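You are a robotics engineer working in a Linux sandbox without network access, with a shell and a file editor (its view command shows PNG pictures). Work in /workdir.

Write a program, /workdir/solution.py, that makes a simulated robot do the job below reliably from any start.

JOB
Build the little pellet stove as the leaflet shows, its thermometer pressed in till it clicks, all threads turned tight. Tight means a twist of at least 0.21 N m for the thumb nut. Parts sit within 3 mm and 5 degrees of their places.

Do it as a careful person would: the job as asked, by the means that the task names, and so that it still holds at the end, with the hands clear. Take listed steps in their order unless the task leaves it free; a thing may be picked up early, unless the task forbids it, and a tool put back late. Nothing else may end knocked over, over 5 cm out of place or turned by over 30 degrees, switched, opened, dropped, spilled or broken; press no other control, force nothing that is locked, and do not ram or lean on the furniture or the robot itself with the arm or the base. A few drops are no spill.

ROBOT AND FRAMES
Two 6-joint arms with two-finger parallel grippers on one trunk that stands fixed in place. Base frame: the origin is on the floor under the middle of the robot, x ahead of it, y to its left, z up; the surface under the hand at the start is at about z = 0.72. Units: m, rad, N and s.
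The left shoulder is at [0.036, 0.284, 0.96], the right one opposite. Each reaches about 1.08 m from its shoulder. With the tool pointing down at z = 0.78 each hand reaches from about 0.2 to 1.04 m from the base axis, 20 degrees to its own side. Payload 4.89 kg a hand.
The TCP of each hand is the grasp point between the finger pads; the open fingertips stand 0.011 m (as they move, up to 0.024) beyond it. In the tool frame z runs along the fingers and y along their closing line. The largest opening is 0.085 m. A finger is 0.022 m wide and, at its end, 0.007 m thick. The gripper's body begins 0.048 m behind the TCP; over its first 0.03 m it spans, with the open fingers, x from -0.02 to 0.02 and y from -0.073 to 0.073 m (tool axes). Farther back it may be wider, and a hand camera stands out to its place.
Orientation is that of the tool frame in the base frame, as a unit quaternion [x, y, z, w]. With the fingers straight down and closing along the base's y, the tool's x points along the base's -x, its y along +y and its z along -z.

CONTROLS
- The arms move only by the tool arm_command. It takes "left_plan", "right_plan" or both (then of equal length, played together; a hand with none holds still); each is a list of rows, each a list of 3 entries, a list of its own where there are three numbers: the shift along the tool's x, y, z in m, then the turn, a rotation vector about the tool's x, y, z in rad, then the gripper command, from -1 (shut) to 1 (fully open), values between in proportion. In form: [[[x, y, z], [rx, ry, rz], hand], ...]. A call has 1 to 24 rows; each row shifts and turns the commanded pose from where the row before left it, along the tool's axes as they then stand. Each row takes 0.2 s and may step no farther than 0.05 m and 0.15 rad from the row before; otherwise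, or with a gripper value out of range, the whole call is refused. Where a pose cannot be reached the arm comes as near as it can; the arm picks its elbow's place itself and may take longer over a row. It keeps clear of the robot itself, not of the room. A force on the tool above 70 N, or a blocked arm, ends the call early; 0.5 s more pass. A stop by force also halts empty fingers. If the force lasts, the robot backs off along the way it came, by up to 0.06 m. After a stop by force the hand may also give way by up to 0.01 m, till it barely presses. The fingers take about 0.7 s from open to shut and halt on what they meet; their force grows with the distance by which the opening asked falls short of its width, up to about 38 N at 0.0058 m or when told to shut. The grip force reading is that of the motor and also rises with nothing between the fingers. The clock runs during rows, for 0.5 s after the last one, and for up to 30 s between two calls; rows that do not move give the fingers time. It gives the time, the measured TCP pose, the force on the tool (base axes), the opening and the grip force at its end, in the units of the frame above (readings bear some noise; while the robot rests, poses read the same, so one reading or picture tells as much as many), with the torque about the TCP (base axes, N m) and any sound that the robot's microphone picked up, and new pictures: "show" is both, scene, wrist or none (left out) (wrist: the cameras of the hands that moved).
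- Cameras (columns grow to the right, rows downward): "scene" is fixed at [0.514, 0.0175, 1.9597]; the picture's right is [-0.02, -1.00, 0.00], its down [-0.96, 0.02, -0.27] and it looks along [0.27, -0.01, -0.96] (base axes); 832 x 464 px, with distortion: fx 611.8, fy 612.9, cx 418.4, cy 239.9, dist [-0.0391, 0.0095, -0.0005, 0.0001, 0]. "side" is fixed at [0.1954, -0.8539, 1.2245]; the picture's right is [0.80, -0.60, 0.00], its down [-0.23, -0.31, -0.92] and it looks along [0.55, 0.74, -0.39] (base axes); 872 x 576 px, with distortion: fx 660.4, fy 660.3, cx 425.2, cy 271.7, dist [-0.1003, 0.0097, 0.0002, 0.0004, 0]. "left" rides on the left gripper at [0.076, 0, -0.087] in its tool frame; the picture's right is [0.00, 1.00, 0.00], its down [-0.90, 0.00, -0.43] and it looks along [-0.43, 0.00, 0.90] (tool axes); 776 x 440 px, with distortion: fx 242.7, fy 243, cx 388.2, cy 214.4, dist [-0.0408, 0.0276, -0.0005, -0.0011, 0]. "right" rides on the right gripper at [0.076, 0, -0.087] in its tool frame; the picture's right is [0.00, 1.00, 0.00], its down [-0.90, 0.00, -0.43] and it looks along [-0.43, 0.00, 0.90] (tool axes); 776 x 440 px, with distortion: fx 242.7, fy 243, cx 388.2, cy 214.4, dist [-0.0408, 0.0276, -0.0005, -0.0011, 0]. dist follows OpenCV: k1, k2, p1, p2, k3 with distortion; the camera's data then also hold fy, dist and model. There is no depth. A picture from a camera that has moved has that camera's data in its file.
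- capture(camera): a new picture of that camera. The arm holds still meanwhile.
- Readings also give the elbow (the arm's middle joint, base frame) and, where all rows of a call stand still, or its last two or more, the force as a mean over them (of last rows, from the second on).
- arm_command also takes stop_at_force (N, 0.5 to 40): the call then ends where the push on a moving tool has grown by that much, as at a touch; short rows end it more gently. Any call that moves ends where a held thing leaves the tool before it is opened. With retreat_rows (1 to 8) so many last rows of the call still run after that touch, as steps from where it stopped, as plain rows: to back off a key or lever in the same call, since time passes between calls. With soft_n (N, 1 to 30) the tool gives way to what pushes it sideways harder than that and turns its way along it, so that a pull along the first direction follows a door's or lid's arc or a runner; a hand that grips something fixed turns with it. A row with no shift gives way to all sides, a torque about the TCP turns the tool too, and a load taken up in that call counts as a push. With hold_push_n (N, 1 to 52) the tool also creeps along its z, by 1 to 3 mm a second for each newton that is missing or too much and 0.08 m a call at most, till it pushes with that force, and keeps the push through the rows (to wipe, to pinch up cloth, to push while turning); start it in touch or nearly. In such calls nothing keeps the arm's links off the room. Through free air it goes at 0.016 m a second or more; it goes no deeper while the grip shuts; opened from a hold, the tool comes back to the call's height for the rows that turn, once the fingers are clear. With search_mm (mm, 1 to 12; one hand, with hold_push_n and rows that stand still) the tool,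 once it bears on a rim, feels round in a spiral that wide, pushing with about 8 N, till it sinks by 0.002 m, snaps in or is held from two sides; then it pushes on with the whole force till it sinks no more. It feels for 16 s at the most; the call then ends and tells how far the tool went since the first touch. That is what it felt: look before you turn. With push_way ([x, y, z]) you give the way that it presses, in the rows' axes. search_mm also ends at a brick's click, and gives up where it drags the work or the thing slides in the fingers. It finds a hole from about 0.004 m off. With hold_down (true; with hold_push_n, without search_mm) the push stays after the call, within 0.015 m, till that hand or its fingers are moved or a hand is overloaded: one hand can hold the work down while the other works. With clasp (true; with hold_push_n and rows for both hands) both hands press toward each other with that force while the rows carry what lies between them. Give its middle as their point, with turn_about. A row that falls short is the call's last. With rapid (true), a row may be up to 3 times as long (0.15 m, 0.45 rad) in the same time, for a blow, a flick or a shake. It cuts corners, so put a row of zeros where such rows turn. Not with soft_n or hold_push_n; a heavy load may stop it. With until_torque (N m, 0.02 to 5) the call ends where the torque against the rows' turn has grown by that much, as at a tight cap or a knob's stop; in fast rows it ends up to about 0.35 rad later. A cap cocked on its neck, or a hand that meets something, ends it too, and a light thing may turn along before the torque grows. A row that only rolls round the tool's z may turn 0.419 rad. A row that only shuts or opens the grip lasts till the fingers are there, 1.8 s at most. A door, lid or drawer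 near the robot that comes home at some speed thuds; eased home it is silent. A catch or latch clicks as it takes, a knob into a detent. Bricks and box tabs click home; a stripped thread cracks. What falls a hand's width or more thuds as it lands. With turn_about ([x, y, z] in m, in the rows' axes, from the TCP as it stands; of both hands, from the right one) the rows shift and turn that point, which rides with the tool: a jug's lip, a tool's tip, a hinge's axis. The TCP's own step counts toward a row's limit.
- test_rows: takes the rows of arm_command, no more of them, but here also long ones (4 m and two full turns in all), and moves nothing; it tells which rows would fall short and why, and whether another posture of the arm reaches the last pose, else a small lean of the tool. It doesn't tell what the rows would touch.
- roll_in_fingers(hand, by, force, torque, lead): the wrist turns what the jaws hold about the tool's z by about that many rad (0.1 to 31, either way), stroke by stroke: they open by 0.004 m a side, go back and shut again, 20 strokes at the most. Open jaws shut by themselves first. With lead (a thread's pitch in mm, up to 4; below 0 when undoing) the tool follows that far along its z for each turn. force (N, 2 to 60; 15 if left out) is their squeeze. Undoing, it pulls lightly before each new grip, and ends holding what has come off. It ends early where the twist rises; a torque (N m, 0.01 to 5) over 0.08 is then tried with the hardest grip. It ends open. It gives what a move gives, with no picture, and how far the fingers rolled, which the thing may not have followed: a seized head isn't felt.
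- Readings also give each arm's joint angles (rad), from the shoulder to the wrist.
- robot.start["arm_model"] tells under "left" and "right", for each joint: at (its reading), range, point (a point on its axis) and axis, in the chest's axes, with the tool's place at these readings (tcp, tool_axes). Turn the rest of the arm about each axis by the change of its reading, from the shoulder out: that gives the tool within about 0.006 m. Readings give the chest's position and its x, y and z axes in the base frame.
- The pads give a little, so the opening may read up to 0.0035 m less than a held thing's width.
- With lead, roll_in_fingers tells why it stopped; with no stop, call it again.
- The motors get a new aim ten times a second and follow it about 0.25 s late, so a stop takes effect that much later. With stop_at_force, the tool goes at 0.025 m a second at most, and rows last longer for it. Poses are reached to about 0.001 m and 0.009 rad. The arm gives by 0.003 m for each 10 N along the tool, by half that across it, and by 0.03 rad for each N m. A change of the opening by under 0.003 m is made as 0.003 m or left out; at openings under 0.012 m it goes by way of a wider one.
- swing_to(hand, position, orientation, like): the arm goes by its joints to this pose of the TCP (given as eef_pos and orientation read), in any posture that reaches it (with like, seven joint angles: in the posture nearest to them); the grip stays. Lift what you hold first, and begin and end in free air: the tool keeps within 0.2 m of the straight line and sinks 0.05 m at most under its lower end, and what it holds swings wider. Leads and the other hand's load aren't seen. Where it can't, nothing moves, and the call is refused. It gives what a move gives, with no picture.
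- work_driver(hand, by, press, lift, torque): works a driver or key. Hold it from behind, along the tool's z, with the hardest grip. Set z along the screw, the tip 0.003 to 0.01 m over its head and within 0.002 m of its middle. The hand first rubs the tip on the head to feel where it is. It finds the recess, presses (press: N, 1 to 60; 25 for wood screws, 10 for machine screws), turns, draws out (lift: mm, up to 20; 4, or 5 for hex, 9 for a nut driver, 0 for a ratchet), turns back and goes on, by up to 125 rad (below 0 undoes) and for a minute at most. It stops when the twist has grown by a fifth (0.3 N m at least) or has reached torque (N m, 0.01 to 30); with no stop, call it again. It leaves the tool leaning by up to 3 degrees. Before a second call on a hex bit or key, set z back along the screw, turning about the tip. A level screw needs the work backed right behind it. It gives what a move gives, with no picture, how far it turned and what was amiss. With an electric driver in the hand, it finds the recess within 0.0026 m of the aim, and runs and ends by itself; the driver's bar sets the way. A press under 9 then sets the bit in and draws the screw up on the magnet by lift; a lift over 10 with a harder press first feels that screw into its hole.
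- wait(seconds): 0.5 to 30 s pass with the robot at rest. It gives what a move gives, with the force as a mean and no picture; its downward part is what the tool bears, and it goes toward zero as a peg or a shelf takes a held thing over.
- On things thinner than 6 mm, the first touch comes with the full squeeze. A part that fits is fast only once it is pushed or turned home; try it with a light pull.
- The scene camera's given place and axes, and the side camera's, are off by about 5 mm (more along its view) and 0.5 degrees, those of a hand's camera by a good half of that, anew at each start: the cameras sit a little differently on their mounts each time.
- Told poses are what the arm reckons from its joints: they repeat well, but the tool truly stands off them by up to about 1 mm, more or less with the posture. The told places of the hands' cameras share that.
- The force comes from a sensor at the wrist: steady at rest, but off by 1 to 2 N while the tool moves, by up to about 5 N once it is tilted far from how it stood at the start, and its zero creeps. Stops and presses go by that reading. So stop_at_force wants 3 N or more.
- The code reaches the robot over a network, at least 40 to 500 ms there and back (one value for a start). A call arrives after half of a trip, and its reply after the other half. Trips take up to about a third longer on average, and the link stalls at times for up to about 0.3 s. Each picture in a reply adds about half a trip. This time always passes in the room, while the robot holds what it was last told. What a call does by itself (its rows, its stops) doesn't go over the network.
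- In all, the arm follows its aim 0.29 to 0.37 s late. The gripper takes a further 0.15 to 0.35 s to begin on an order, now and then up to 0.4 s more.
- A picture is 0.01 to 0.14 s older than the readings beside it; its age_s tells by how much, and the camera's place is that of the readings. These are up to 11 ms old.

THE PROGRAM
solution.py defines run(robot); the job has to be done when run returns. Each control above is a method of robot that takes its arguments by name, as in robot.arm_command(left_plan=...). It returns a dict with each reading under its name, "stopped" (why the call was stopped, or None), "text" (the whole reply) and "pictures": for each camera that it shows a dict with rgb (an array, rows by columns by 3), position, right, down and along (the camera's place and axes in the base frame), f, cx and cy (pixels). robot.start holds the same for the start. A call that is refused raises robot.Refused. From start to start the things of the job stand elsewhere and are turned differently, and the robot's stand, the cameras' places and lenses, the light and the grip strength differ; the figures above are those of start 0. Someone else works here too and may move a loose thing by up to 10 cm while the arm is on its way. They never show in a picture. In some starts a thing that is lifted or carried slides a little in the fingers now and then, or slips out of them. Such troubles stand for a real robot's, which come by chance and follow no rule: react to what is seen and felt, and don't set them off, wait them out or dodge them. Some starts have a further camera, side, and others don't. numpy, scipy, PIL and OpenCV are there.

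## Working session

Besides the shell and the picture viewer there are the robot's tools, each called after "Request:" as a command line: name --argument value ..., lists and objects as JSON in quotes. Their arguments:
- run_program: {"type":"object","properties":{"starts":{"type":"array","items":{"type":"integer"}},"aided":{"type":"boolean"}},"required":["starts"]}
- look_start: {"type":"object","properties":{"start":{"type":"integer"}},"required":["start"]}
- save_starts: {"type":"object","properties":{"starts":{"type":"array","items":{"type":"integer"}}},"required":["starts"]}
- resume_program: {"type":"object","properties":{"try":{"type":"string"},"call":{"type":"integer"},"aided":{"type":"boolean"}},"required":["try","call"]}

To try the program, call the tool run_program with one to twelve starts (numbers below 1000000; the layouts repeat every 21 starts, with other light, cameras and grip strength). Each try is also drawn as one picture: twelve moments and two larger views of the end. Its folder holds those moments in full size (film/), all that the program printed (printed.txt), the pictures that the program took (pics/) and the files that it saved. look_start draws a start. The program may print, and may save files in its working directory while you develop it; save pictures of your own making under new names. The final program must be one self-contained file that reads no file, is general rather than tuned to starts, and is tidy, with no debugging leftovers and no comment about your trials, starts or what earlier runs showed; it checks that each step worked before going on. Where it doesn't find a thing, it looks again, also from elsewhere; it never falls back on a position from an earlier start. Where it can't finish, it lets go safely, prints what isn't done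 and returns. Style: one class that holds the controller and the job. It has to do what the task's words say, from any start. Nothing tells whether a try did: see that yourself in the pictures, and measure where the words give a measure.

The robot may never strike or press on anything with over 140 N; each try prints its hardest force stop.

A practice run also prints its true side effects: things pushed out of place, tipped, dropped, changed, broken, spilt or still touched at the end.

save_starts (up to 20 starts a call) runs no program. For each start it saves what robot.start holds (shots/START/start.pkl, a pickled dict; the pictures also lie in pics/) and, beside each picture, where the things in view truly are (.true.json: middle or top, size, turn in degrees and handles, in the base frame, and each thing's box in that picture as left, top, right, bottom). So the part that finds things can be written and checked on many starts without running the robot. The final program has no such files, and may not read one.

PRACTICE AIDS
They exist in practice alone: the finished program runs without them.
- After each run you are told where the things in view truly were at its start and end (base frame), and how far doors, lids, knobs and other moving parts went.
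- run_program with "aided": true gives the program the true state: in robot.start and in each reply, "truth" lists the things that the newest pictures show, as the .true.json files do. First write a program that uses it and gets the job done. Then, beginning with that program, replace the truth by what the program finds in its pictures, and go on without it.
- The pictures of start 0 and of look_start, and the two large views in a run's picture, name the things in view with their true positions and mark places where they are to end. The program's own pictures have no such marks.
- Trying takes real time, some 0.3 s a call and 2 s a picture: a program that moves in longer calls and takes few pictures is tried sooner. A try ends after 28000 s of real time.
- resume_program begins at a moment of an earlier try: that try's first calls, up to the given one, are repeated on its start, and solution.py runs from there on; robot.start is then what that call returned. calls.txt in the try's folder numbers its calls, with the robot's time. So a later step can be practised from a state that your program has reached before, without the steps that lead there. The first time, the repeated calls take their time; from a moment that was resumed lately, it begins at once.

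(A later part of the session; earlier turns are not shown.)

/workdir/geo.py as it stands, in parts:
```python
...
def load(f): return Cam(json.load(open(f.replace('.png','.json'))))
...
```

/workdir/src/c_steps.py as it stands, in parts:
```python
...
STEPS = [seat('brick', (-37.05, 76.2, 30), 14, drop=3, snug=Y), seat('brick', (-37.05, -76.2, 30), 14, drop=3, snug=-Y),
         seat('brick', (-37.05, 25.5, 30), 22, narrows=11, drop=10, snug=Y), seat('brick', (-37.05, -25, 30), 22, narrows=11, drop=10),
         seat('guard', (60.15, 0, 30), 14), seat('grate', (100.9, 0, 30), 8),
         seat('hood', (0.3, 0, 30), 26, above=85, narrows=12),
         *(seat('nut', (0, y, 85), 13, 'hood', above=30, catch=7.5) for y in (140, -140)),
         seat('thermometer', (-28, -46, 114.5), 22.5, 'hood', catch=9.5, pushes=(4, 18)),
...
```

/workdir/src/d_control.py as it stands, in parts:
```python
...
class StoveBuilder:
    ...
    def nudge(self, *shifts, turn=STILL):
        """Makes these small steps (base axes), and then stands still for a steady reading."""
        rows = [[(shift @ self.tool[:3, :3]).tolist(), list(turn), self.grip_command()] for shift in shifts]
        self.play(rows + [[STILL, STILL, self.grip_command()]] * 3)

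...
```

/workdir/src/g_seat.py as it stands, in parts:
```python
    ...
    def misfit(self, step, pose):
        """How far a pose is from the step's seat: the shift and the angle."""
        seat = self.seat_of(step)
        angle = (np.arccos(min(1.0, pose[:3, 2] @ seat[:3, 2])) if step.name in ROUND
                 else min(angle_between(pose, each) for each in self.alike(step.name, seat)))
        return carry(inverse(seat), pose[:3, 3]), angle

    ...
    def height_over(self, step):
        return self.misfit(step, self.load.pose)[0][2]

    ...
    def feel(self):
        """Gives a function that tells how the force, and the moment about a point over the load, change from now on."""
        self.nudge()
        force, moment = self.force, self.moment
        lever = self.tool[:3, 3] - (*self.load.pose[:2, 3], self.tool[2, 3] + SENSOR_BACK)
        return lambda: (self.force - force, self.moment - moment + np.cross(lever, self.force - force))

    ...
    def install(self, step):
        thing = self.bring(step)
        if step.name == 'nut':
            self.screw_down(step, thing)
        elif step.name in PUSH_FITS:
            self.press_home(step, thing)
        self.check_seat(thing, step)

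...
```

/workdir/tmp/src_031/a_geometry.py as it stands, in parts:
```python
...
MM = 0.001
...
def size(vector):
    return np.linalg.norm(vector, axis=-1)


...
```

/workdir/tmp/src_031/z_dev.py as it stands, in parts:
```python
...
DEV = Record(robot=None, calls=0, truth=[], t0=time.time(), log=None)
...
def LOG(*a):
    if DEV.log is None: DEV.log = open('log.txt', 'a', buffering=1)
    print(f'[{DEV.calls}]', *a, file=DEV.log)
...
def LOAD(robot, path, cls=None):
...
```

```bash
cd /workdir; cat > tmp/t40.py <<'E'
import pickle,glob,sys,numpy as np
for run in sys.argv[1:]:
    print(run); out=[]
    for f in sorted(glob.glob(f'/workdir/runs/{run}/snaps/*.pkl')):
        d=pickle.load(open(f,'rb'))
        t=[t for t in d['truth'] if t['name']=='flame guard']
        if t and d['done']>=4 and t[0]['centre'][2]<0.779: out.append(f"{f[-8:-4]}/{d['done']}:{t[0]['tilt']}")
    print(' '.join(out))
E
./py tmp/t40.py $(ls runs | grep -E '^03[3-6]'); ls runs/036_start241; cat runs/036_start241/printed.txt | tail -20
```

```text
033_start210
0197/4:3 0199/4:3 0202/4:3 0251/4:1 0254/4:0 0256/4:0 0258/5:0 0261/5:0 0265/5:0 0267/5:0 0286/5:0 0289/5:0 0291/5:0 0293/6:0 0296/6:0 0298/6:0 0301/6:0 0305/6:0 0307/6:0 0334/6:0 0337/6:0 0339/6:0 0341/7:0 0343/7:0 0346/7:0 0350/7:0 0352/7:0 0358/7:0 0364/7:0 0366/7:0 0368/8:0 0370/8:0 0373/8:0 0377/8:0 0382/8:0 0385/8:0 0387/8:0 0390/8:0 0395/8:0 0397/8:0 0401/8:0 0407/8:0 0409/8:0 0412/9:0 0415/9:0 0420/9:0 0422/9:0 0426/9:0 0438/9:0 0440/9:0 0442/10:0 0444/10:0 0447/10:0 0452/10:0 0454/10:0 0527/10:0 0530/10:0 0532/10:0 0535/11:0 0538/11:0 0543/11:0 0545/11:0 0550/11:0 0553/11:0 0555/11:0 0557/12:0 0560/12:0 0564/12:0 0566/12:0 0569/12:0 0572/12:0 0574/12:0 0576/13:0 0579/13:0 0583/13:0 0585/13:0 0590/13:0 0593/13:0 0595/13:0 0597/14:0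 0600/14:0 0604/14:0 0606/14:0 0610/14:0 0613/14:0 0615/14:0
033_start211
0253/4:3 0256/4:3 0291/4:0 0294/4:0 0296/4:0 0298/5:0 0301/5:0 0305/5:0 0307/5:0 0322/5:0 0325/5:0 0327/5:0 0337/6:6 0346/6:6 0355/6:6 0357/6:6 0366/6:5 0375/6:0 0377/6:0 0379/6:0 0382/6:0 0387/6:0 0392/6:0 0394/6:0 0396/6:0 0399/6:0 0403/6:0 0405/6:0 0430/6:0 0433/6:0 0435/6:0 0437/7:0 0439/7:0 0442/7:0 0446/7:0 0448/7:0 0453/7:0 0459/7:0 0461/8:0 0463/8:0 0465/8:0 0467/8:0 0470/8:0 0475/8:0 0477/8:0 0479/8:0 0481/8:0 0483/8:0 0486/8:0 0490/8:0 0495/8:0 0498/8:0 0500/8:0 0503/8:0 0508/8:0 0510/8:0 0515/8:0 0521/8:0 0523/8:0 0526/9:0 0528/9:0 0531/9:0 0535/9:0 0537/9:0 0543/9:0 0553/9:0 0556/10:0 0558/10:0 0561/10:0 0565/10:0 0567/10:0 0664/10:0 0667/10:0 0669/10:0 0672/11:0 0674/11:0 0677/11:0 0682/11:0 0684/11:0 0688/11:0 0691/11:0 0693/11:0 0695/12:0 0697/12:0 0700/12:0 0705/12:0 0707/12:0 0710/12:0 0713/12:0 0715/12:0 0717/13:0 0720/13:0 0724/13:0 0726/13:0 0731/13:0 0734/13:0 0740/13:0 0743/13:0 0745/13:0 0747/14:0 0750/14:0 0754/14:0 0756/14:0 0759/14:0 0762/14:0 0764/14:0
033_start212
0296/4:3 0298/4:3 0301/4:3 0338/4:0 0341/4:0 0343/4:0 0345/5:0 0348/5:0 0353/5:0 0355/5:0 0367/5:6 0370/5:6 0372/5:6 0375/6:6 0384/6:0 0386/6:0 0388/6:0 0391/6:0 0395/6:0 0397/6:0 0425/6:0 0428/6:0 0430/6:0 0432/7:0 0434/7:0 0437/7:0 0441/7:0 0443/7:0 0449/7:0 0455/7:0 0457/7:0 0459/8:0 0461/8:0 0464/8:0 0468/8:0 0470/8:0 0475/8:0 0481/8:0 0483/8:0 0485/9:0 0488/9:0 0493/9:0 0495/9:0 0501/9:0 0512/9:0 0514/9:0 0517/10:0 0519/10:0 0522/10:0 0527/10:0 0529/10:0 0542/10:0 0545/10:0 0547/10:0 0550/11:0 0553/11:0 0557/11:0 0559/11:0 0564/11:0 0567/11:0 0569/11:0 0571/12:0 0574/12:0 0578/12:0 0580/12:0 0585/12:0 0588/12:0 0590/12:0 0592/13:0 0595/13:0 0599/13:0 0601/13:0 0606/13:0 0609/13:0 0616/13:0 0619/13:0 0623/13:0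 0626/13:0 0628/13:0 0631/13:0 0633/13:0 0635/13:0 0637/13:0 0639/13:0 0641/13:0 0643/13:0 0645/13:0 0647/13:0 0649/13:0 0651/13:0 0653/13:0 0655/13:0 0657/13:0 0660/13:0 0662/13:0 0664/13:0 0667/13:0 0669/13:0 0672/13:0 0674/13:0 0676/13:0 0678/13:0 0681/13:0 0683/13:0 0685/13:0 0687/13:0 0690/13:0 0692/13:0 0694/13:0 0696/13:0 0699/13:0 0701/13:0 0703/13:0 0705/13:0 0708/13:0 0710/13:0 0712/13:0 0714/13:0 0717/13:0 0719/13:0 0721/13:0 0723/13:0 0726/13:0 0728/13:0 0730/13:0 0733/13:0 0735/13:0 0737/13:0 0739/13:0 0742/13:0 0744/13:0 0746/13:0
033_start213
0182/4:3 0184/4:3 0187/4:3 0227/4:0 0230/4:0 0232/4:0 0234/5:0 0237/5:0 0243/5:0 0245/5:0 0247/5:0 0249/5:0 0251/5:0 0254/5:0 0259/5:0 0261/5:0 0272/5:0 0275/5:0 0277/5:0 0279/6:0 0282/6:0 0284/6:0 0287/6:0 0292/6:0 0297/6:0 0301/6:0 0303/6:0 0306/6:0 0312/6:0 0314/6:0 0316/6:0 0318/6:0 0320/6:0 0323/6:0 0328/6:0 0330/6:0 0356/6:0 0359/6:0 0361/6:0 0364/7:0 0366/7:0 0369/7:0 0373/7:0 0375/7:0 0378/7:0 0381/7:0 0385/7:0 0391/7:0 0393/7:0 0395/8:0 0397/8:0 0400/8:0 0404/8:0 0409/8:0 0412/8:0 0415/8:0 0420/8:0 0422/8:0 0426/8:0 0432/8:0 0434/8:0 0437/9:0 0439/9:0 0442/9:0 0446/9:0 0448/9:0 0452/9:0 0463/9:0 0467/9:0 0469/9:0 0472/9:0 0476/9:0 0478/9:0 0482/9:0 0493/9:0 0495/9:0 0497/10:0 0499/10:0 0502/10:0 0507/10:0 0509/10:0 0554/10:0 0557/10:0 0559/10:0 0562/11:0 0565/11:0 0569/11:0 0571/11:0 0576/11:0 0579/11:0 0581/11:0 0583/12:0 0586/12:0 0591/12:0 0593/12:0 0596/12:0 0599/12:0 0601/12:0 0603/13:0 0606/13:0 0610/13:0 0612/13:0 0616/13:0 0619/13:0 0621/13:0 0623/14:0 0626/14:0 0630/14:0 0632/14:0 0635/14:0 0638/14:0 0640/14:0
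033_start214
0249/4:3 0251/4:3 0254/4:3 0412/4:0 0415/4:0 0417/4:0 0419/5:0 0422/5:0 0427/5:0 0429/5:0 0464/5:0 0467/5:0 0469/5:0 0471/6:0 0474/6:0 0476/6:0 0479/6:0 0483/6:0 0485/6:0 0511/6:0 0514/6:0 0516/6:0 0518/7:0 0520/7:0 0523/7:0 0527/7:0 0529/7:0 0535/7:0 0541/7:0 0543/7:0 0545/8:0 0547/8:0 0550/8:0 0554/8:0 0559/8:0 0562/8:0 0564/8:0 0567/8:0 0572/8:0 0574/8:0 0579/8:0 0585/8:0 0587/8:0 0590/9:0 0592/9:0 0595/9:0 0600/9:0 0602/9:0 0606/9:0 0617/9:0 0620/10:0 0622/10:0 0625/10:0 0629/10:0 0631/10:0 0717/10:0 0720/10:0 0722/10:0 0725/11:0 0728/11:0 0733/11:0 0735/11:0 0740/11:0 0743/11:0 0745/11:0 0747/12:0 0750/12:0 0754/12:0 0756/12:0 0759/12:0 0762/12:0 0764/12:0 0766/13:0 0768/13:0 0771/13:0 0775/13:0 0777/13:0 0783/13:0 0787/13:0 0792/13:0 0795/13:0 0797/13:0 0800/13:0 0802/13:0 0804/13:0 0806/13:0 0808/13:0 0810/13:0 0812/13:0 0814/13:0 0816/13:0 0818/13:0 0820/13:0 0822/13:0 0824/13:0 0826/13:0 0829/13:0 0831/13:0 0833/13:0 0835/13:0 0837/13:0 0840/13:0 0842/13:0 0845/13:0 0847/13:0 0849/13:0 0852/13:0 0854/13:0 0856/13:0 0858/13:0 0861/13:0 0863/13:0 0865/13:0 0867/13:0 0870/13:0 0872/13:0 0874/13:0 0876/13:0 0879/13:0 0881/13:0 0884/13:0 0886/13:0 0888/13:0 0890/13:0 0893/13:0 0895/13:0 0897/13:0 0899/13:0 0901/13:0 0903/13:0 0906/13:0 0908/13:0 0910/13:0 0912/13:0 0914/13:0 0916/13:0 0918/13:0 0920/13:0 0923/13:0 0925/13:0 0927/13:0 0930/13:0 0932/13:0 0934/13:0 0936/13:0
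033_start215
0183/4:3 0185/4:3 0188/4:3 0226/4:0 0229/4:0 0231/4:0 0233/5:0 0236/5:0 0241/5:0 0243/5:0 0282/5:0 0285/5:0 0287/5:0 0290/6:0 0292/6:0 0294/6:0 0297/6:0 0301/6:0 0303/6:0 0329/6:0 0332/6:0 0334/6:0 0336/7:0 0338/7:0 0341/7:0 0345/7:0 0347/7:0 0353/7:0 0359/7:0 0361/7:0 0363/8:0 0365/8:0 0367/8:0 0369/8:0 0372/8:0 0376/8:0 0381/8:0 0383/8:0 0386/8:0 0391/8:0 0393/8:0 0397/8:0 0403/8:0 0405/8:0 0407/9:0 0409/9:0 0412/9:0 0417/9:0 0419/9:0 0423/9:0 0434/9:0 0436/9:0 0439/10:0 0441/10:0 0444/10:0 0448/10:0 0450/10:0 0464/10:0 0467/10:0 0469/10:0 0472/11:0 0475/11:0 0480/11:0 0482/11:0 0488/11:0 0491/11:0 0497/11:0 0500/11:0 0505/11:0 0509/11:0 0514/11:0 0516/11:0 0519/11:0 0523/11:0 0525/11:0 0531/11:0 0534/11:0 0536/11:0 0538/12:0 0541/12:0 0545/12:0 0547/12:0 0551/12:0 0554/12:0 0556/12:0 0558/13:0 0561/13:0 0565/13:0 0567/13:0 0573/13:0 0576/13:0 0580/13:0 0583/13:0 0587/13:0 0590/13:0 0592/13:0 0594/14:0 0597/14:0 0601/14:0 0603/14:0 0606/14:0 0609/14:0 0611/14:0
033_start216
0293/4:3 0295/4:3 0298/4:3 0387/4:0 0390/4:0 0392/4:0 0394/5:0 0397/5:0 0402/5:0 0404/5:0 0510/5:0 0513/5:0 0561/5:0 0564/5:0 0566/5:0 0568/6:0 0571/6:0 0573/6:0 0576/6:0 0580/6:0 0585/6:0 0587/6:0 0589/6:0 0592/6:0 0596/6:0 0598/6:0 0625/6:0 0628/6:0 0630/6:0 0632/7:0 0634/7:0 0637/7:0 0641/7:0 0643/7:0 0646/7:0 0652/7:0 0654/7:0 0656/8:0 0658/8:0 0660/8:0 0662/8:0 0665/8:0 0669/8:0 0674/8:0 0677/8:0 0679/8:0 0682/8:0 0687/8:0 0689/8:0 0692/8:0 0698/8:0 0700/8:0 0703/9:0 0705/9:0 0708/9:0 0712/9:0 0714/9:0 0718/9:0 0730/9:0 0732/9:0 0734/10:0 0736/10:0 0739/10:0 0744/10:0 0746/10:0 0847/10:0 0850/10:0 0852/10:0 0855/11:0 0857/11:0 0860/11:0 0865/11:0 0867/11:0 0870/11:0 0873/11:0 0875/11:0 0877/12:0 0880/12:0 0884/12:0 0886/12:0 0889/12:0 0892/12:0 0894/12:0 0896/13:0 0899/13:0 0903/13:0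 0905/13:0 0909/13:0 0912/13:0 0914/13:0 0916/14:0 0919/14:0 0923/14:0 0925/14:0 0930/14:0 0933/14:0 0935/14:0
033_start217
0167/4:3 0169/4:3 0172/4:3 0212/4:2 0214/4:2 0216/5:2 0219/5:2 0224/5:2 0226/5:2 0239/5:2 0242/5:2 0244/5:2 0246/6:2 0255/6:6 0264/6:2 0267/6:2 0269/6:2 0272/6:2 0276/6:2 0278/6:2 0304/6:2 0307/6:2 0309/6:2 0311/7:2 0313/7:2 0316/7:2 0320/7:2 0322/7:2 0326/7:2 0332/7:2 0334/7:2 0337/8:2 0339/8:2 0342/8:2 0346/8:2 0348/8:2 0351/8:2 0357/8:2 0359/8:2 0362/9:2 0364/9:2 0367/9:2 0371/9:2 0373/9:2 0378/9:2 0390/9:2 0392/9:2 0394/10:2 0396/10:2 0399/10:2 0404/10:2 0406/10:2 0408/10:2 0410/10:2 0412/10:2 0414/10:2 0416/10:2 0419/10:2 0424/10:2 0426/10:2 0520/10:2 0523/10:2 0525/10:2 0527/11:2 0530/11:2 0534/11:2 0536/11:2 0542/11:2 0545/11:2 0547/11:2 0550/12:2 0553/12:2 0558/12:2 0560/12:2 0565/12:2 0568/12:2 0570/12:2 0572/13:2 0575/13:2 0579/13:2 0581/13:2 0588/13:2 0591/13:2 0593/13:2 0595/14:2 0598/14:2 0602/14:2 0604/14:2 0607/14:2 0610/14:2 0612/14:2
033_start218
0417/4:3 0419/4:3 0421/4:3 0424/4:3 0430/4:3 0432/4:3 0435/4:3 0466/4:0 0469/4:0 0471/4:0 0473/5:0 0476/5:0 0481/5:0 0483/5:0 0582/5:0 0585/5:0 0605/5:0 0608/5:0 0610/5:0 0620/6:6 0629/6:6 0631/6:6 0640/6:0 0642/6:0 0644/6:0 0647/6:0 0651/6:0 0653/6:0 0677/6:0 0680/6:0 0682/6:0 0684/7:0 0687/7:0 0693/7:0 0695/7:0 0697/7:0 0699/7:0 0702/7:0 0706/7:0 0711/7:0 0713/7:0 0715/7:0 0718/7:0 0722/7:0 0724/7:0 0728/7:0 0734/7:0 0736/7:0 0738/8:0 0740/8:0 0743/8:0 0747/8:0 0752/8:0 0755/8:0 0757/8:0 0760/8:0 0764/8:0 0766/8:0 0772/8:0 0778/8:0 0781/9:0 0784/9:0 0788/9:0 0790/9:0 0794/9:0 0806/9:0 0808/9:0 0811/10:0 0813/10:0 0816/10:0 0821/10:0 0823/10:0 0844/10:0 0847/10:0 0870/10:0 0873/10:0 0875/10:0 0878/11:0 0881/11:0 0885/11:0 0887/11:0 0891/11:0 0894/11:0 0896/11:0 0898/12:0 0901/12:0 0905/12:0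 0907/12:0 0911/12:0 0914/12:0 0916/12:0 0918/13:0 0921/13:0 0925/13:0 0927/13:0 0933/13:0 0936/13:0 0938/13:0 0940/14:0 0943/14:0 0947/14:0 0949/14:0 0953/14:0 0956/14:0 0958/14:0
033_start219
0198/4:3 0200/4:3 0203/4:3 0208/4:7 0210/4:7 0212/4:7 0214/4:7 0216/4:7 0218/4:7 0221/4:7 0511/4:0 0514/4:0 0516/4:0 0519/5:0 0522/5:0 0527/5:0 0529/5:0 0542/5:0 0545/5:0 0547/5:0 0550/6:0 0552/6:0 0554/6:0 0557/6:0 0561/6:0 0563/6:0 0591/6:0 0594/6:0 0596/6:0 0598/7:0 0600/7:0 0603/7:0 0607/7:0 0609/7:0 0612/7:0 0618/7:0 0620/7:0 0622/8:0 0624/8:0 0627/8:0 0631/8:0 0636/8:0 0638/8:0 0640/8:0 0643/8:0 0647/8:0 0649/8:0 0654/8:0 0660/8:0 0662/8:0 0664/9:0 0666/9:0 0669/9:0 0674/9:0 0676/9:0 0681/9:0 0692/9:0 0694/9:0 0697/10:0 0699/10:0 0701/10:0 0704/10:0 0708/10:0 0710/10:0 0806/10:0 0809/10:0 0811/10:0 0814/11:0 0817/11:0 0821/11:0 0823/11:0 0826/11:0 0829/11:0 0831/11:0 0833/12:0 0836/12:0 0841/12:0 0843/12:0 0846/12:0 0849/12:0 0851/12:0 0853/13:0 0855/13:0 0857/13:0 0859/13:0 0862/13:0 0868/13:0 0870/13:0 0872/13:0 0874/13:0 0876/13:0 0879/13:0 0883/13:0 0885/13:0 0891/13:0 0894/13:0 0896/13:0 0898/14:0 0900/14:0 0903/14:0 0909/14:0 0911/14:0 0913/14:0 0915/14:0 0917/14:0 0920/14:0 0924/14:0 0926/14:0 0930/14:0 0933/14:0 0935/14:0
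033_start225
0314/4:3 0316/4:3 0318/4:3 0320/4:3 0323/4:3 0329/4:4 0332/4:4 0369/4:0 0372/4:6 0374/4:6 0376/5:6 0379/5:6 0383/5:6 0385/5:6 0409/5:6 0412/5:6 0414/5:6 0424/6:6 0433/6:6 0435/6:6 0444/6:0 0446/6:0 0448/6:0 0450/6:0 0452/6:0 0454/6:0 0456/6:0 0458/6:0 0460/6:0 0462/6:0 0464/6:0 0466/6:0 0468/6:0 0470/6:0 0472/6:0 0474/6:0 0476/6:0 0478/6:0 0480/6:0 0482/6:0 0484/6:0 0486/6:0 0488/6:0 0490/6:0 0492/6:0
033_start229
0212/4:3 0214/4:3 0217/4:3 0223/4:4 0225/4:4 0228/4:4 0271/4:0 0274/4:3 0276/4:3 0278/5:3 0281/5:3 0285/5:3 0290/5:3 0293/5:3 0295/5:3 0298/5:3 0302/5:3 0304/5:3 0325/5:3 0328/5:3 0330/5:3 0332/6:3 0341/6:6 0350/6:0 0352/6:0 0354/6:0 0357/6:0 0361/6:0 0366/6:0 0368/6:0 0370/6:0 0373/6:0 0378/6:0 0380/6:0 0404/6:0 0407/6:0 0409/6:0 0411/7:0 0413/7:0 0416/7:0 0420/7:0 0422/7:0 0427/7:0 0433/7:0 0435/7:0 0437/8:0 0439/8:0 0442/8:0 0446/8:0 0451/8:0 0453/8:0 0456/8:0 0461/8:0 0463/8:0 0468/8:0 0474/8:0 0476/8:0 0478/9:0 0481/9:0 0486/9:0 0488/9:0 0492/9:0 0504/9:0 0506/9:0 0509/10:0 0511/10:0 0514/10:0 0519/10:0 0521/10:0 0549/10:0 0552/10:0 0554/10:0 0557/11:0 0560/11:0 0564/11:0 0566/11:0 0569/11:0 0572/11:0 0574/11:0 0576/12:0 0579/12:0 0583/12:0 0585/12:0 0588/12:0 0591/12:0 0593/12:0 0595/13:0 0598/13:0 0602/13:0 0604/13:0 0608/13:0 0611/13:0 0613/13:0 0615/14:0 0618/14:0 0622/14:0 0624/14:0 0631/14:0 0634/14:0 0636/14:0
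034_start210
0576/13:0 0579/13:0 0583/13:0 0585/13:0 0599/13:0 0611/13:0 0625/13:0 0637/13:0 0651/13:0 0662/13:0 0675/13:0 0689/13:0 0701/13:0
035_start210

036_start233
0209/4:3 0211/4:3 0214/4:3 0250/4:0 0253/4:0 0255/5:0 0258/5:0 0263/5:0 0265/5:0 0279/5:0 0282/5:0 0284/5:0 0287/6:0 0289/6:0 0291/6:0 0294/6:0 0298/6:0 0300/6:0 0325/6:0 0328/6:0 0330/6:0 0332/7:0 0334/7:0 0337/7:0 0341/7:0 0343/7:0 0347/7:0 0353/7:0 0355/7:0 0357/8:0 0359/8:0 0362/8:0 0366/8:0 0368/8:0 0372/8:0 0378/8:0 0380/8:0 0382/9:0 0385/9:0 0390/9:0 0392/9:0 0398/9:0 0409/9:0 0411/9:0 0414/10:0 0416/10:0 0419/10:0 0423/10:0 0425/10:0 0439/10:0 0442/10:0 0444/10:0 0447/11:0 0450/11:0 0454/11:0 0456/11:0 0459/11:0 0462/11:0 0464/11:0 0466/12:0 0469/12:0 0473/12:0 0475/12:0 0480/12:0 0483/12:0 0485/12:0 0487/13:0 0490/13:0 0494/13:0 0496/13:0 0500/13:0 0511/13:0 0513/13:0 0515/14:0 0518/14:0 0522/14:0 0524/14:0 0528/14:0 0531/14:0 0533/14:0
036_start235
0205/4:3 0207/4:3 0210/4:3 0249/4:0 0252/4:0 0254/4:0 0256/5:0 0259/5:0 0264/5:0 0266/5:0 0288/5:0 0291/5:0 0293/5:0 0295/6:0 0298/6:0 0300/6:0 0303/6:0 0307/6:0 0309/6:0 0333/6:0 0336/6:0 0338/6:0 0340/7:0 0342/7:0 0345/7:0 0349/7:0 0351/7:0 0355/7:0 0361/7:0 0363/7:0 0365/8:0 0367/8:0 0370/8:0 0374/8:0 0379/8:0 0382/8:0 0384/8:0 0387/8:0 0392/8:0 0394/8:0 0397/8:0 0403/8:0 0405/8:0 0408/9:0 0411/9:0 0415/9:0 0417/9:0 0422/9:0 0433/9:0 0436/10:0 0438/10:0 0441/10:0 0445/10:0 0447/10:0 0553/10:0 0556/10:0 0581/10:0 0584/10:0 0586/10:0 0589/11:0 0592/11:0 0597/11:0 0599/11:0 0604/11:0 0607/11:0 0609/11:0 0611/12:0 0614/12:0 0618/12:0 0620/12:0 0625/12:0 0628/12:0 0630/12:0 0632/13:0 0634/13:0 0637/13:0 0641/13:0 0643/13:0 0648/13:0 0659/13:0 0661/13:0 0663/14:0 0666/14:0 0670/14:0 0672/14:0 0675/14:0 0678/14:0 0680/14:0
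036_start241
0185/4:3 0187/4:3 0190/4:3 0231/4:0 0234/4:0 0236/4:0 0238/5:0 0241/5:0 0246/5:0 0248/5:0 0263/5:6 0266/5:6 0268/5:6 0270/6:6 0280/6:0 0282/6:0 0284/6:0 0287/6:0 0291/6:0 0293/6:0 0319/6:6 0322/6:6 0324/6:6 0326/7:6 0328/7:6 0331/7:6 0335/7:6 0337/7:6 0342/7:6 0348/7:6 0350/7:6 0352/8:6 0354/8:6 0356/8:6 0358/8:6 0361/8:6 0365/8:6 0370/8:6 0373/8:6 0375/8:6 0378/8:6 0383/8:6 0385/8:6 0388/8:6 0394/8:6 0396/8:6 0398/9:6 0400/9:6 0403/9:6 0407/9:6 0409/9:6 0413/9:6 0416/9:6 0422/9:6 0434/9:6 0436/9:6 0438/10:6 0440/10:6 0443/10:6 0447/10:6 0449/10:6 0464/10:6 0467/10:6 0469/10:6 0472/11:6 0475/11:6 0479/11:6 0481/11:6 0484/11:6 0487/11:6 0489/11:6 0492/12:6 0494/12:6 0497/12:6 0502/12:6 0504/12:6 0508/12:6 0511/12:6 0513/12:6 0515/13:6 0518/13:6 0522/13:6 0524/13:6 0529/13:6 0540/13:6 0542/13:6 0544/14:6 0546/14:6 0549/14:6 0555/14:6 0557/14:6 0559/14:6 0561/14:6 0564/14:6 0568/14:6 0570/14:6 0575/14:6 0578/14:6 0580/14:6
036_start242
0201/4:3 0203/4:3 0206/4:3 0256/4:0 0259/4:6 0261/4:6 0263/5:6 0266/5:6 0270/5:6 0275/5:6 0277/5:6 0280/5:6 0284/5:6 0286/5:6 0299/5:6 0302/5:6 0304/5:6 0307/6:6 0316/6:2 0325/6:4 0334/6:0 0336/6:0 0338/6:0 0340/6:0 0342/6:0 0345/6:0 0349/6:0 0351/6:0 0375/6:5 0378/6:5 0380/6:5 0382/7:5 0384/7:5 0387/7:5 0391/7:5 0393/7:5 0396/7:5 0402/7:6 0404/7:6 0406/8:6 0408/8:6 0411/8:6 0415/8:6 0420/8:6 0423/8:6 0425/8:6 0428/8:6 0433/8:6 0435/8:6 0440/8:6 0446/8:6 0448/8:6 0451/9:6 0454/9:6 0459/9:6 0461/9:6 0466/9:6 0478/9:6 0480/9:6 0483/10:6 0485/10:6 0488/10:6 0492/10:6 0494/10:6 0511/10:6 0514/10:6 0516/10:6 0519/11:6 0522/11:6 0527/11:6 0529/11:6 0532/11:6 0535/11:6 0537/11:6 0539/12:6 0542/12:6 0547/12:6 0549/12:6 0552/12:6 0555/12:6 0557/12:6 0559/13:6 0562/13:6 0566/13:6 0568/13:6 0573/13:6 0584/13:6 0586/13:6 0588/14:6 0591/14:6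 0595/14:6 0597/14:6 0602/14:6 0605/14:6 0607/14:6
036_start243
0167/4:3 0169/4:3 0172/4:3 0178/4:90 0180/4:90 0182/4:90 0184/4:90 0186/4:90 0188/4:90 0191/4:90 0196/4:90 0198/4:90 0201/4:90 0206/4:90 0208/4:90 0210/4:90 0212/4:90 0219/4:90 0221/4:90 0223/4:90 0225/4:90 0227/4:90 0229/4:90 0236/4:90 0238/4:90 0245/4:90 0247/4:90 0254/4:90 0256/4:90 0258/4:90 0260/4:90
036_start244
0209/4:3 0211/4:3 0214/4:3 0313/4:0 0316/4:6 0318/4:6 0320/5:6 0323/5:6 0327/5:6 0332/5:6 0334/5:6 0337/5:6 0342/5:6 0344/5:6 0359/5:6 0362/5:6 0364/5:6 0367/6:6 0376/6:0 0378/6:0 0380/6:0 0383/6:0 0387/6:0 0392/6:0 0394/6:0 0396/6:0 0398/6:0 0400/6:0 0402/6:0 0404/6:0 0407/6:0 0411/6:0 0413/6:0 0437/6:0 0440/6:0 0442/6:0 0444/7:0 0446/7:0 0449/7:0 0453/7:0 0455/7:0 0458/7:0 0464/7:0 0466/7:0 0468/8:0 0470/8:0 0473/8:0 0477/8:0 0482/8:0 0485/8:0 0487/8:0 0490/8:0 0495/8:0 0497/8:0 0501/8:0 0507/8:0 0509/8:0 0512/9:0 0515/9:0 0520/9:0 0522/9:0 0526/9:0 0537/9:0 0539/9:0 0542/10:0 0544/10:0 0547/10:0 0552/10:0 0554/10:0 0575/10:0 0578/10:0 0580/10:0 0583/11:0 0586/11:0 0590/11:0 0592/11:0 0596/11:0 0599/11:0 0601/11:0 0603/12:0 0606/12:0 0610/12:0 0612/12:0 0616/12:0 0619/12:0 0621/12:0 0623/13:0 0626/13:0 0630/13:0 0632/13:0 0636/13:0 0647/13:0 0649/13:0 0652/14:0 0654/14:0 0656/14:0 0659/14:0 0664/14:0 0666/14:0 0669/14:0 0672/14:0 0674/14:0
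036_start245
0200/4:3 0202/4:3 0205/4:3 0238/4:0 0241/4:5 0243/4:5 0245/5:5 0248/5:5 0252/5:5 0254/5:5 0268/5:5 0271/5:5 0273/5:5 0276/6:5 0285/6:0 0287/6:0 0289/6:0 0292/6:0 0296/6:0 0298/6:0 0324/6:0 0327/6:0 0329/6:0 0331/7:0 0333/7:0 0336/7:0 0340/7:0 0342/7:0 0347/7:0 0353/7:0 0355/7:0 0357/8:0 0360/8:0 0364/8:0 0369/8:0 0371/8:0 0373/8:0 0376/8:0 0380/8:0 0385/8:0 0388/8:0 0391/8:0 0397/8:0 0399/8:0 0401/8:0 0403/8:0 0406/8:0 0408/8:0 0411/8:0 0416/8:0 0418/8:0 0423/8:0 0429/8:0 0431/8:0 0434/9:0 0436/9:0 0439/9:0 0444/9:0 0446/9:0 0452/9:0 0465/9:0 0467/9:0 0470/10:0 0472/10:0 0475/10:0 0480/10:0 0482/10:0 0497/10:0 0500/10:0 0502/10:0 0505/11:0 0508/11:0 0512/11:0 0517/11:0 0519/11:0 0521/11:0 0524/11:0 0528/11:0 0533/11:0 0535/11:0 0537/11:0 0540/11:0 0544/11:0 0546/11:0 0549/11:0 0552/11:0 0554/11:0 0556/12:0 0559/12:0 0563/12:0 0565/12:0 0570/12:0 0573/12:0 0575/12:0 0577/13:0 0580/13:0 0584/13:0 0586/13:0 0589/13:0 0600/13:0 0602/13:0 0604/14:0 0607/14:0 0611/14:0 0613/14:0 0616/14:0 0619/14:0 0621/14:0
036_start246
0249/4:3 0251/4:3 0254/4:3 0260/4:4 0262/4:4 0265/4:4 0516/4:2 0518/4:2 0520/5:2 0523/5:2 0527/5:2 0529/5:2 0637/5:2 0640/5:2 0659/5:2 0662/5:2 0664/5:2 0674/6:6 0683/6:6 0692/6:6 0694/6:6 0703/6:2 0705/6:2 0707/6:2 0710/6:2 0715/6:2 0720/6:2 0723/6:2 0725/6:2 0727/6:2 0729/6:2 0732/6:2 0734/6:2 0737/6:2 0741/6:2 0743/6:2 0772/6:2 0775/6:2 0777/6:2 0779/7:2 0781/7:2 0784/7:2 0788/7:2 0790/7:2 0795/7:2 0801/7:0 0803/7:0 0805/8:0 0807/8:0 0810/8:0 0814/8:0 0819/8:0 0822/8:0 0824/8:0 0827/8:0 0831/8:0 0833/8:0 0836/8:0 0842/8:0 0845/9:0 0847/9:0 0850/9:0 0854/9:0 0856/9:0 0860/9:0 0871/9:0 0873/9:0 0876/10:0 0878/10:0 0881/10:0 0885/10:0 0887/10:0 0909/10:0 0912/10:0 0914/10:0 0917/11:0 0920/11:0 0924/11:0 0926/11:0 0931/11:0 0934/11:0 0936/11:0 0938/12:0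 0940/12:0 0943/12:0 0947/12:0 0949/12:0 0952/12:0 0955/12:0 0957/12:0 0959/13:0 0962/13:0 0966/13:0 0968/13:0 0972/13:0 0983/13:0 0985/13:0 0987/14:0 0990/14:0 0994/14:0 0996/14:0 1001/14:0 1004/14:0 1006/14:0
036_start247
0195/4:3 0197/4:3 0200/4:3 0241/4:0 0244/4:5 0246/4:5 0248/5:5 0250/5:5 0253/5:5 0257/5:5 0259/5:5 0271/5:5 0274/5:5 0276/5:5 0278/6:5 0288/6:0 0290/6:0 0292/6:0 0295/6:0 0299/6:0 0301/6:0 0328/6:0 0331/6:0 0333/6:0 0335/7:0 0337/7:0 0340/7:0 0344/7:0 0346/7:0 0351/7:0 0357/7:0 0359/7:0 0361/8:0 0364/8:0 0368/8:0 0373/8:0 0376/8:0 0378/8:0 0381/8:0 0386/8:0 0388/8:0 0391/8:0 0397/8:0 0399/8:0 0402/9:0 0405/9:0 0409/9:0 0411/9:0 0415/9:0 0426/9:0 0428/9:0 0431/10:0 0433/10:0 0436/10:0 0441/10:0 0443/10:0 0457/10:0 0460/10:0 0462/10:0 0465/11:0 0467/11:0 0470/11:0 0474/11:0 0476/11:0 0481/11:0 0484/11:0 0486/11:0 0488/12:0 0491/12:0 0496/12:0 0498/12:0 0503/12:0 0506/12:0 0508/12:0 0510/13:0 0513/13:0 0517/13:0 0519/13:0 0525/13:0 0536/13:0 0538/13:0 0540/14:0 0543/14:0 0547/14:0 0549/14:0 0552/14:0 0555/14:0 0557/14:0
036_start248
0177/4:3 0179/4:3 0182/4:3 0216/4:0 0219/4:0 0221/4:0 0223/5:0 0226/5:0 0231/5:0 0233/5:0 0250/5:0 0253/5:0 0255/5:0 0257/6:0 0260/6:0 0263/6:0 0266/6:0 0271/6:0 0273/6:0 0298/6:0 0301/6:0 0303/6:0 0305/7:0 0307/7:0 0310/7:0 0314/7:0 0316/7:0 0320/7:0 0326/7:0 0328/7:0 0330/8:0 0332/8:0 0334/8:0 0337/8:0 0341/8:0 0346/8:0 0348/8:0 0351/8:0 0356/8:0 0358/8:0 0361/8:0 0367/8:0 0369/8:0 0371/9:0 0373/9:0 0376/9:0 0381/9:0 0383/9:0 0387/9:0 0399/9:0 0401/9:0 0404/10:0 0406/10:0 0409/10:0 0414/10:0 0416/10:0 0430/10:0 0433/10:0 0435/10:0 0438/11:0 0441/11:0 0445/11:0 0447/11:0 0450/11:0 0453/11:0 0455/11:0 0457/12:0 0460/12:0 0464/12:0 0466/12:0 0471/12:0 0474/12:0 0476/12:0 0478/13:0 0481/13:0 0485/13:0 0487/13:0 0492/13:0 0503/13:0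 0505/13:0 0507/14:0 0510/14:0 0515/14:0 0517/14:0 0521/14:0 0524/14:0 0526/14:0
036_start249
0180/4:3 0182/4:3 0185/4:3 0219/4:0 0222/4:0 0224/4:0 0226/5:0 0229/5:0 0233/5:0 0235/5:0 0250/5:3 0253/5:3 0255/5:3 0258/6:3 0260/6:3 0262/6:3 0265/6:3 0269/6:3 0271/6:3 0297/6:3 0300/6:3 0302/6:3 0304/7:3 0306/7:3 0309/7:3 0313/7:3 0315/7:3 0318/7:6 0324/7:6 0326/7:6 0328/8:6 0330/8:6 0333/8:6 0337/8:6 0342/8:6 0345/8:6 0348/8:6 0352/8:6 0354/8:6 0357/8:6 0363/8:6 0365/8:6 0367/9:6 0370/9:6 0374/9:6 0376/9:6 0380/9:6 0392/9:6 0394/10:6 0396/10:6 0399/10:6 0404/10:6 0406/10:6 0459/10:6 0462/10:6 0464/10:6 0467/11:6 0469/11:6 0472/11:6 0476/11:6 0478/11:6 0483/11:6 0486/11:6 0488/11:6 0490/12:6 0493/12:6 0498/12:6 0500/12:6 0503/12:6 0506/12:6 0508/12:6 0510/13:6 0512/13:6 0515/13:6 0519/13:6 0521/13:6 0526/13:6 0537/13:6 0539/13:6 0541/14:6 0543/14:6 0546/14:6 0551/14:6 0553/14:6 0557/14:6 0560/14:6 0562/14:6
036_start251
0217/4:3 0219/4:3 0222/4:3 0321/4:0 0324/4:0 0326/4:0 0328/5:0 0330/5:0 0332/5:0 0334/5:0 0336/5:0 0338/5:0 0340/5:0 0342/5:0 0345/5:0 0349/5:0 0351/5:0 0365/5:0 0368/5:0 0370/5:0 0373/6:0 0375/6:0 0377/6:0 0380/6:0 0384/6:0 0386/6:0 0413/6:0 0416/6:0 0418/6:0 0420/7:0 0422/7:0 0425/7:0 0429/7:0 0431/7:0 0436/7:0 0442/7:0 0444/7:0 0446/8:0 0448/8:0 0451/8:0 0455/8:0 0460/8:0 0462/8:0 0465/8:0 0470/8:0 0472/8:0 0477/8:0 0483/8:0 0485/8:0 0487/9:0 0489/9:0 0492/9:0 0496/9:0 0498/9:0 0503/9:0 0515/9:0 0517/9:0 0520/10:0 0522/10:0 0525/10:0 0530/10:0 0532/10:0 0560/10:0 0563/10:0 0565/10:0 0568/11:0 0571/11:0 0576/11:0 0578/11:0 0581/11:0 0584/11:0 0586/11:0 0588/12:0 0591/12:0 0595/12:0 0597/12:0 0601/12:0 0604/12:0 0606/12:0 0608/13:0 0611/13:0 0615/13:0 0617/13:0 0622/13:0 0633/13:0 0635/13:0 0637/14:0 0640/14:0 0644/14:0 0646/14:0 0649/14:0 0652/14:0 0654/14:0
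calls.txt
film
film.png
log.txt
pics
printed.txt
snaps
solution.py
state_121.pkl
state_161.pkl
state_169.pkl
state_183.pkl
state_236.pkl
state_268.pkl
state_280.pkl
state_324.pkl
state_33.pkl
state_350.pkl
state_396.pkl
state_436.pkl
state_45.pkl
state_469.pkl
state_489.pkl
state_513.pkl
state_542.pkl
state_552.pkl
state_580.pkl
state_88.pkl
the brick slipped out of the fingers; trying again
the cowl slipped out of the fingers; trying again
The stove is built.
```

```bash
cd /workdir; ./py - <<'E'
import cv2,numpy as np
ims=[cv2.imread(f'runs/036_start241/snaps/{n:04d}.png') for n in (270,280,291,293,319,322)]
cv2.imwrite('tmp/m.png',np.vstack([np.hstack(ims[i:i+2]) for i in (0,2,4)]))
E
```

```text
(no output)
```

View /workdir/tmp/m.png

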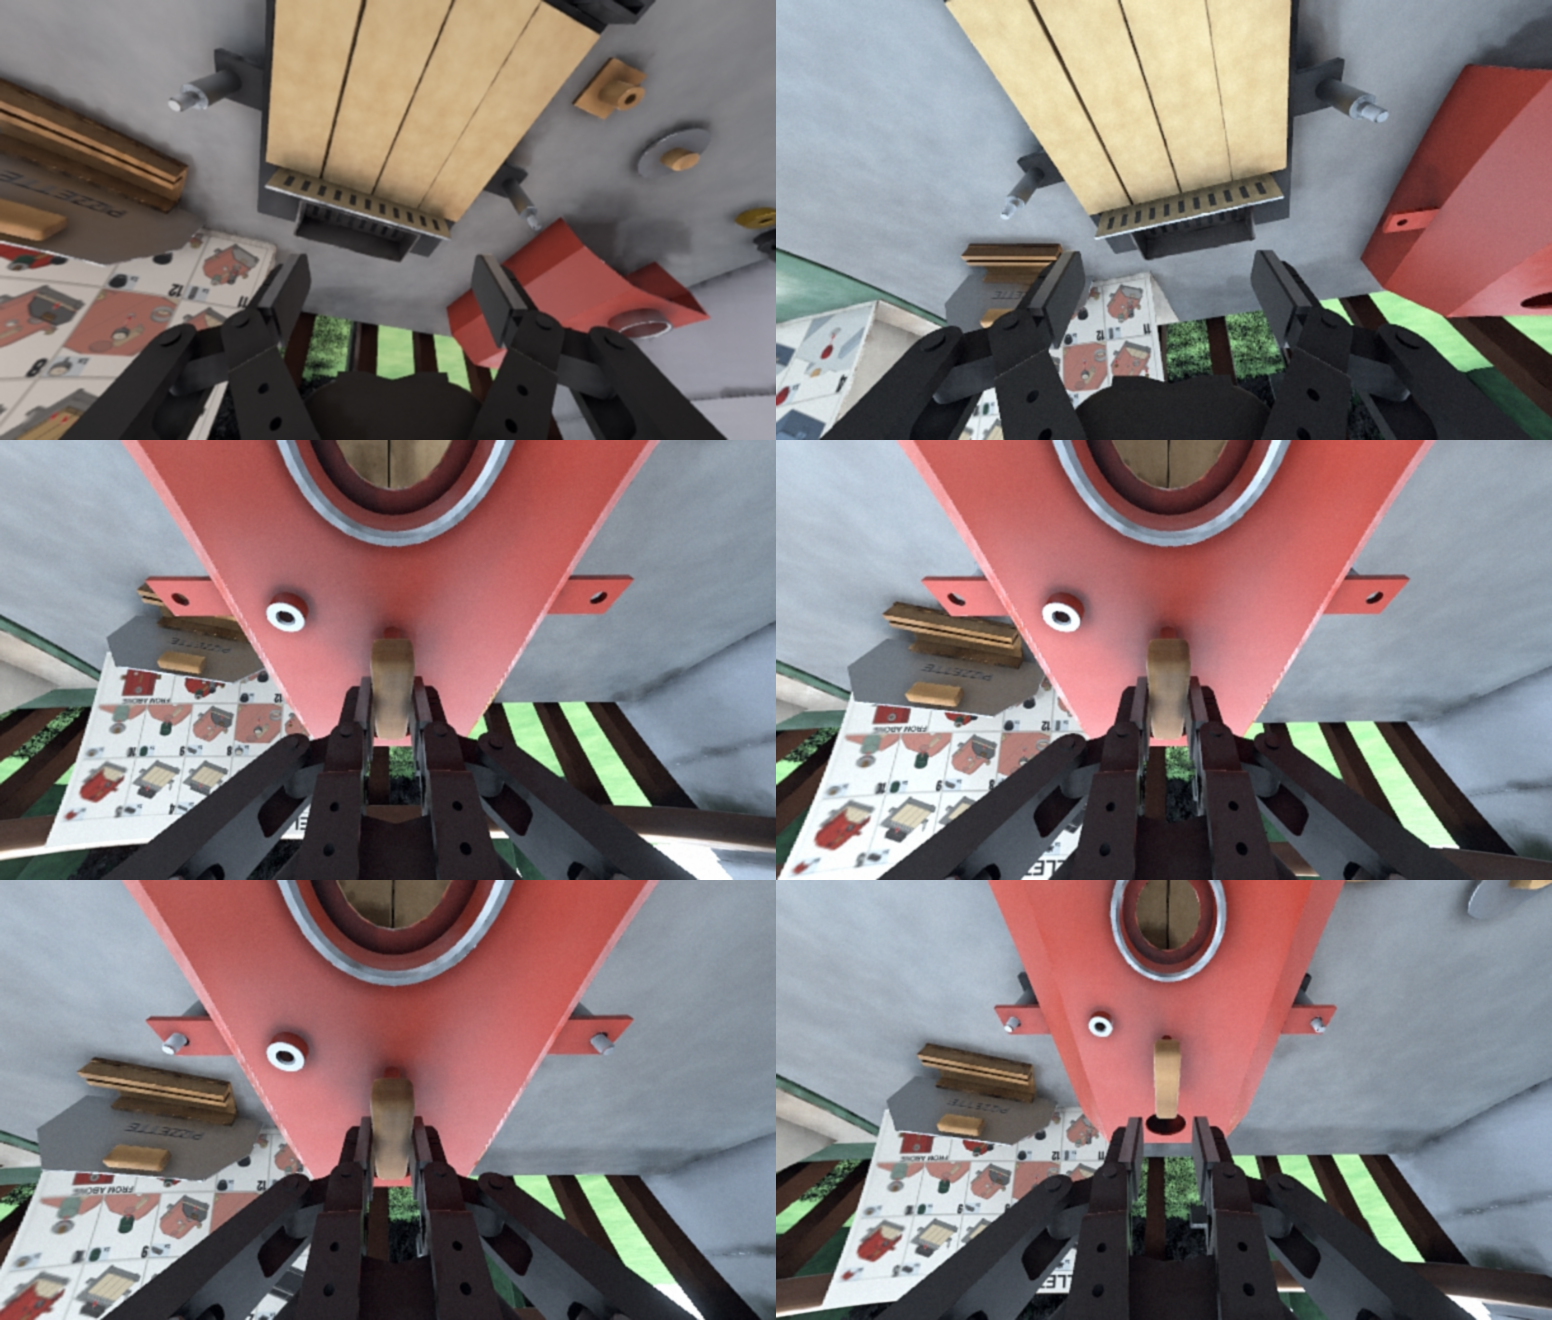

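```bash
cd /workdir; cat tmp/z3.py; cat build.py; for r in 036_start249 036_start246 033_start217 036_start244 036_start245 036_start247 033_start212 033_start229 036_start233 036_start248; do echo $r $(grep -h '  sway' runs/$r/log.txt | sed -e 's/  sway//' -e 's/err \[[^]]*\]//' -e 's/yaw.*//' | tr -s ' ' | tr '\n' ';'); done; ./py - <<'E'
import pickle
d=pickle.load(open('runs/036_start242/snaps/0375.pkl','rb'))
print([t for t in d['truth'] if t['name'] in('flame guard','stove hood')])
E
```

```text
def run(robot):
    b = LOAD(robot, '/workdir/runs/033_start210/state_574.pkl')
    b.work()
import sys,glob,re
src=''.join(open(f).read() for f in sorted(glob.glob('/workdir/src/[a-y]*.py')))
if sys.argv[1:]==['final']:
    out=''.join(l for l in src.splitlines(True) if not l.rstrip().endswith('#D'))
else:
    out=src+open('/workdir/src/z_dev.py').read()+'\n'+(open(sys.argv[1]).read() if sys.argv[1:] else '')
open('/workdir/solution.py','w').write(out); compile(out,'solution.py','exec'); print(len(out.splitlines()),'lines')
036_start249 [258] 0.88 [-0.173 0.019 51.999] tilt 3 ;
036_start246 [694] 0.96 [ 4.421 -0.317 51.87 ] tilt 6 ;[703] 0.96 [-1.188 -0.406 51.983] tilt 2 ;
033_start217 [246] 0.95 [-2.031 -0.318 51.951] tilt 2 ;[255] 0.97 [ 4.681 -0.498 51.821] tilt 6 ;[264] 0.97 [-2.033 -0.328 51.949] tilt 2 ;
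036_start244 [367] 0.96 [-4.662 0.093 51.765] tilt 6 ;[376] 0.98 [ 0.541 0.036 51.984] tilt 0 ;
036_start245 [276] 0.96 [ 4.319 -0.153 51.861] tilt 5 ;[285] 0.97 [-0.375 -0.146 52.003] tilt 0 ;
036_start247 [278] 0.97 [ 4.062 0.594 51.884] tilt 5 ;[288] 0.96 [-0.337 0.463 52.012] tilt 0 ;
033_start212 [375] 0.97 [-4.57 0.193 51.782] tilt 6 ;[384] 0.97 [ 0.54 0.196 51.994] tilt 0 ;
033_start229 [332] 0.97 [-2.172 0.252 51.931] tilt 3 ;[341] 0.97 [ 4.843 0.415 51.802] tilt 6 ;[350] 0.98 [-0.393 0.362 51.982] tilt 0 ;
036_start233 [287] 0.96 [-0.145 0.156 51.99 ] tilt 0 ;
036_start248 [257] 0.97 [-0.138 -0.508 51.992] tilt 0 ;
[{'name': 'flame guard', 'centre': [0.913, 0.073, 0.776], 'size': [0.18, 0.003, 0.052], 'yaw': -93.0, 'tilt': 5, 'foot_top_z': [0.75, 0.802]}, {'name': 'stove hood', 'centre': [0.858, 0.076, 0.816], 'size': [0.306, 0.275, 0.132], 'yaw': -93.0, 'tilt': 0, 'foot_top_z': [0.75, 0.882]}]
```

```bash
cd /workdir; cat > tmp/z3.py <<'E'
def G():
    return [(t['tilt'], t['centre']) for t in DEV.truth if t['name'] == 'flame guard']
def run(robot):
    b = LOAD(robot, '/workdir/runs/036_start242/state_334.pkl')
    play = b.play
    def spy(rows, **o):
        if b.load and b.height_over(STEPS[6]) < 0.036 and size(b.misfit(STEPS[6], b.load.pose)[0][:2]) < 0.01:
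            o['show'] = 'wrist'
        r = play(rows, **o)
        if 'show' in o: LOG('      G', G(), b.force, b.moment)
        return r
    b.play = spy
    def lower(step, force):
        change = b.feel()
        while change()[0][2] < 4 and b.height_over(step) > -0.003:
            b.nudge(-Z * MM)
            LOG('   low', b.misfit(step, b.load.pose)[0] * 1e3, *change())
    b.lower = lower
    b.install(STEPS[6])
    LOG('end', G())
E
python3 build.py tmp/z3.py
```

```text
2232 lines
```

Request:
resume_program --try "036_start242" --call 334 --aided true

```text
start 242: the program ran to its end; ended at 823 s after 61 calls; force stops 0; side effects: none; picture: runs/037_start242/film.png
truly, at the start (base frame, m): fire brick middle [0.657, 0.082, 0.731], turned -9.0 degrees; fire brick middle [0.819, -0.241, 0.731], turned -94.0 degrees; fire brick middle [0.626, -0.152, 0.731], turned 143.0 degrees; fire brick middle [0.779, -0.332, 0.731], turned -97.0 degrees; flame guard middle [0.987, -0.28, 0.752], turned -97.0 degrees; stove front middle [1.039, -0.286, 0.775], turned -97.0 degrees; fire grate middle [0.803, -0.476, 0.738], turned -107.0 degrees; stove hood middle [1.066, 0.422, 0.786], turned -95.0 degrees; chimney pipe middle [0.79, 0.53, 0.77], turned 40.0 degrees; rain cowl middle [0.622, 0.491, 0.742], turned 154.0 degrees; pellet hopper middle [0.603, 0.295, 0.748], turned -75.0 degrees; hopper lid middle [0.811, 0.355, 0.734], turned 76.0 degrees; thumb nut middle [0.819, 0.277, 0.727], turned 148.0 degrees; thumb nut middle [0.86, 0.627, 0.727], turned -28.0 degrees; stove thermometer middle [0.708, 0.369, 0.738], turned 115.0 degrees; thermometer block middle [0.757, 0.25, 0.736], turned -90.0 degrees
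truly, at the end (base frame, m): fire brick middle [0.822, 0.156, 0.761], turned 87.0 degrees; fire brick middle [0.817, 0.054, 0.761], turned -93.0 degrees; fire brick middle [0.819, 0.105, 0.761], turned 87.0 degrees; fire brick middle [0.814, 0.002, 0.761], turned -93.0 degrees; flame guard middle [0.913, 0.073, 0.776], turned -93.0 degrees; stove front middle [1.039, -0.286, 0.775], turned -97.0 degrees; fire grate middle [0.956, 0.072, 0.768], turned -93.0 degrees; stove hood middle [0.858, 0.076, 0.816], turned -93.0 degrees; chimney pipe middle [0.79, 0.53, 0.77], turned 40.0 degrees; rain cowl middle [0.622, 0.491, 0.742], turned 154.0 degrees; pellet hopper middle [0.603, 0.295, 0.748], turned -75.0 degrees; hopper lid middle [0.811, 0.355, 0.734], turned 76.0 degrees; thumb nut middle [0.819, 0.277, 0.727], turned 148.0 degrees; thumb nut middle [0.86, 0.627, 0.727], turned -28.0 degrees; stove thermometer middle [0.708, 0.369, 0.738], turned 115.0 degrees; stove base middle [0.853, 0.077, 0.769], turned -93.0 degrees
```

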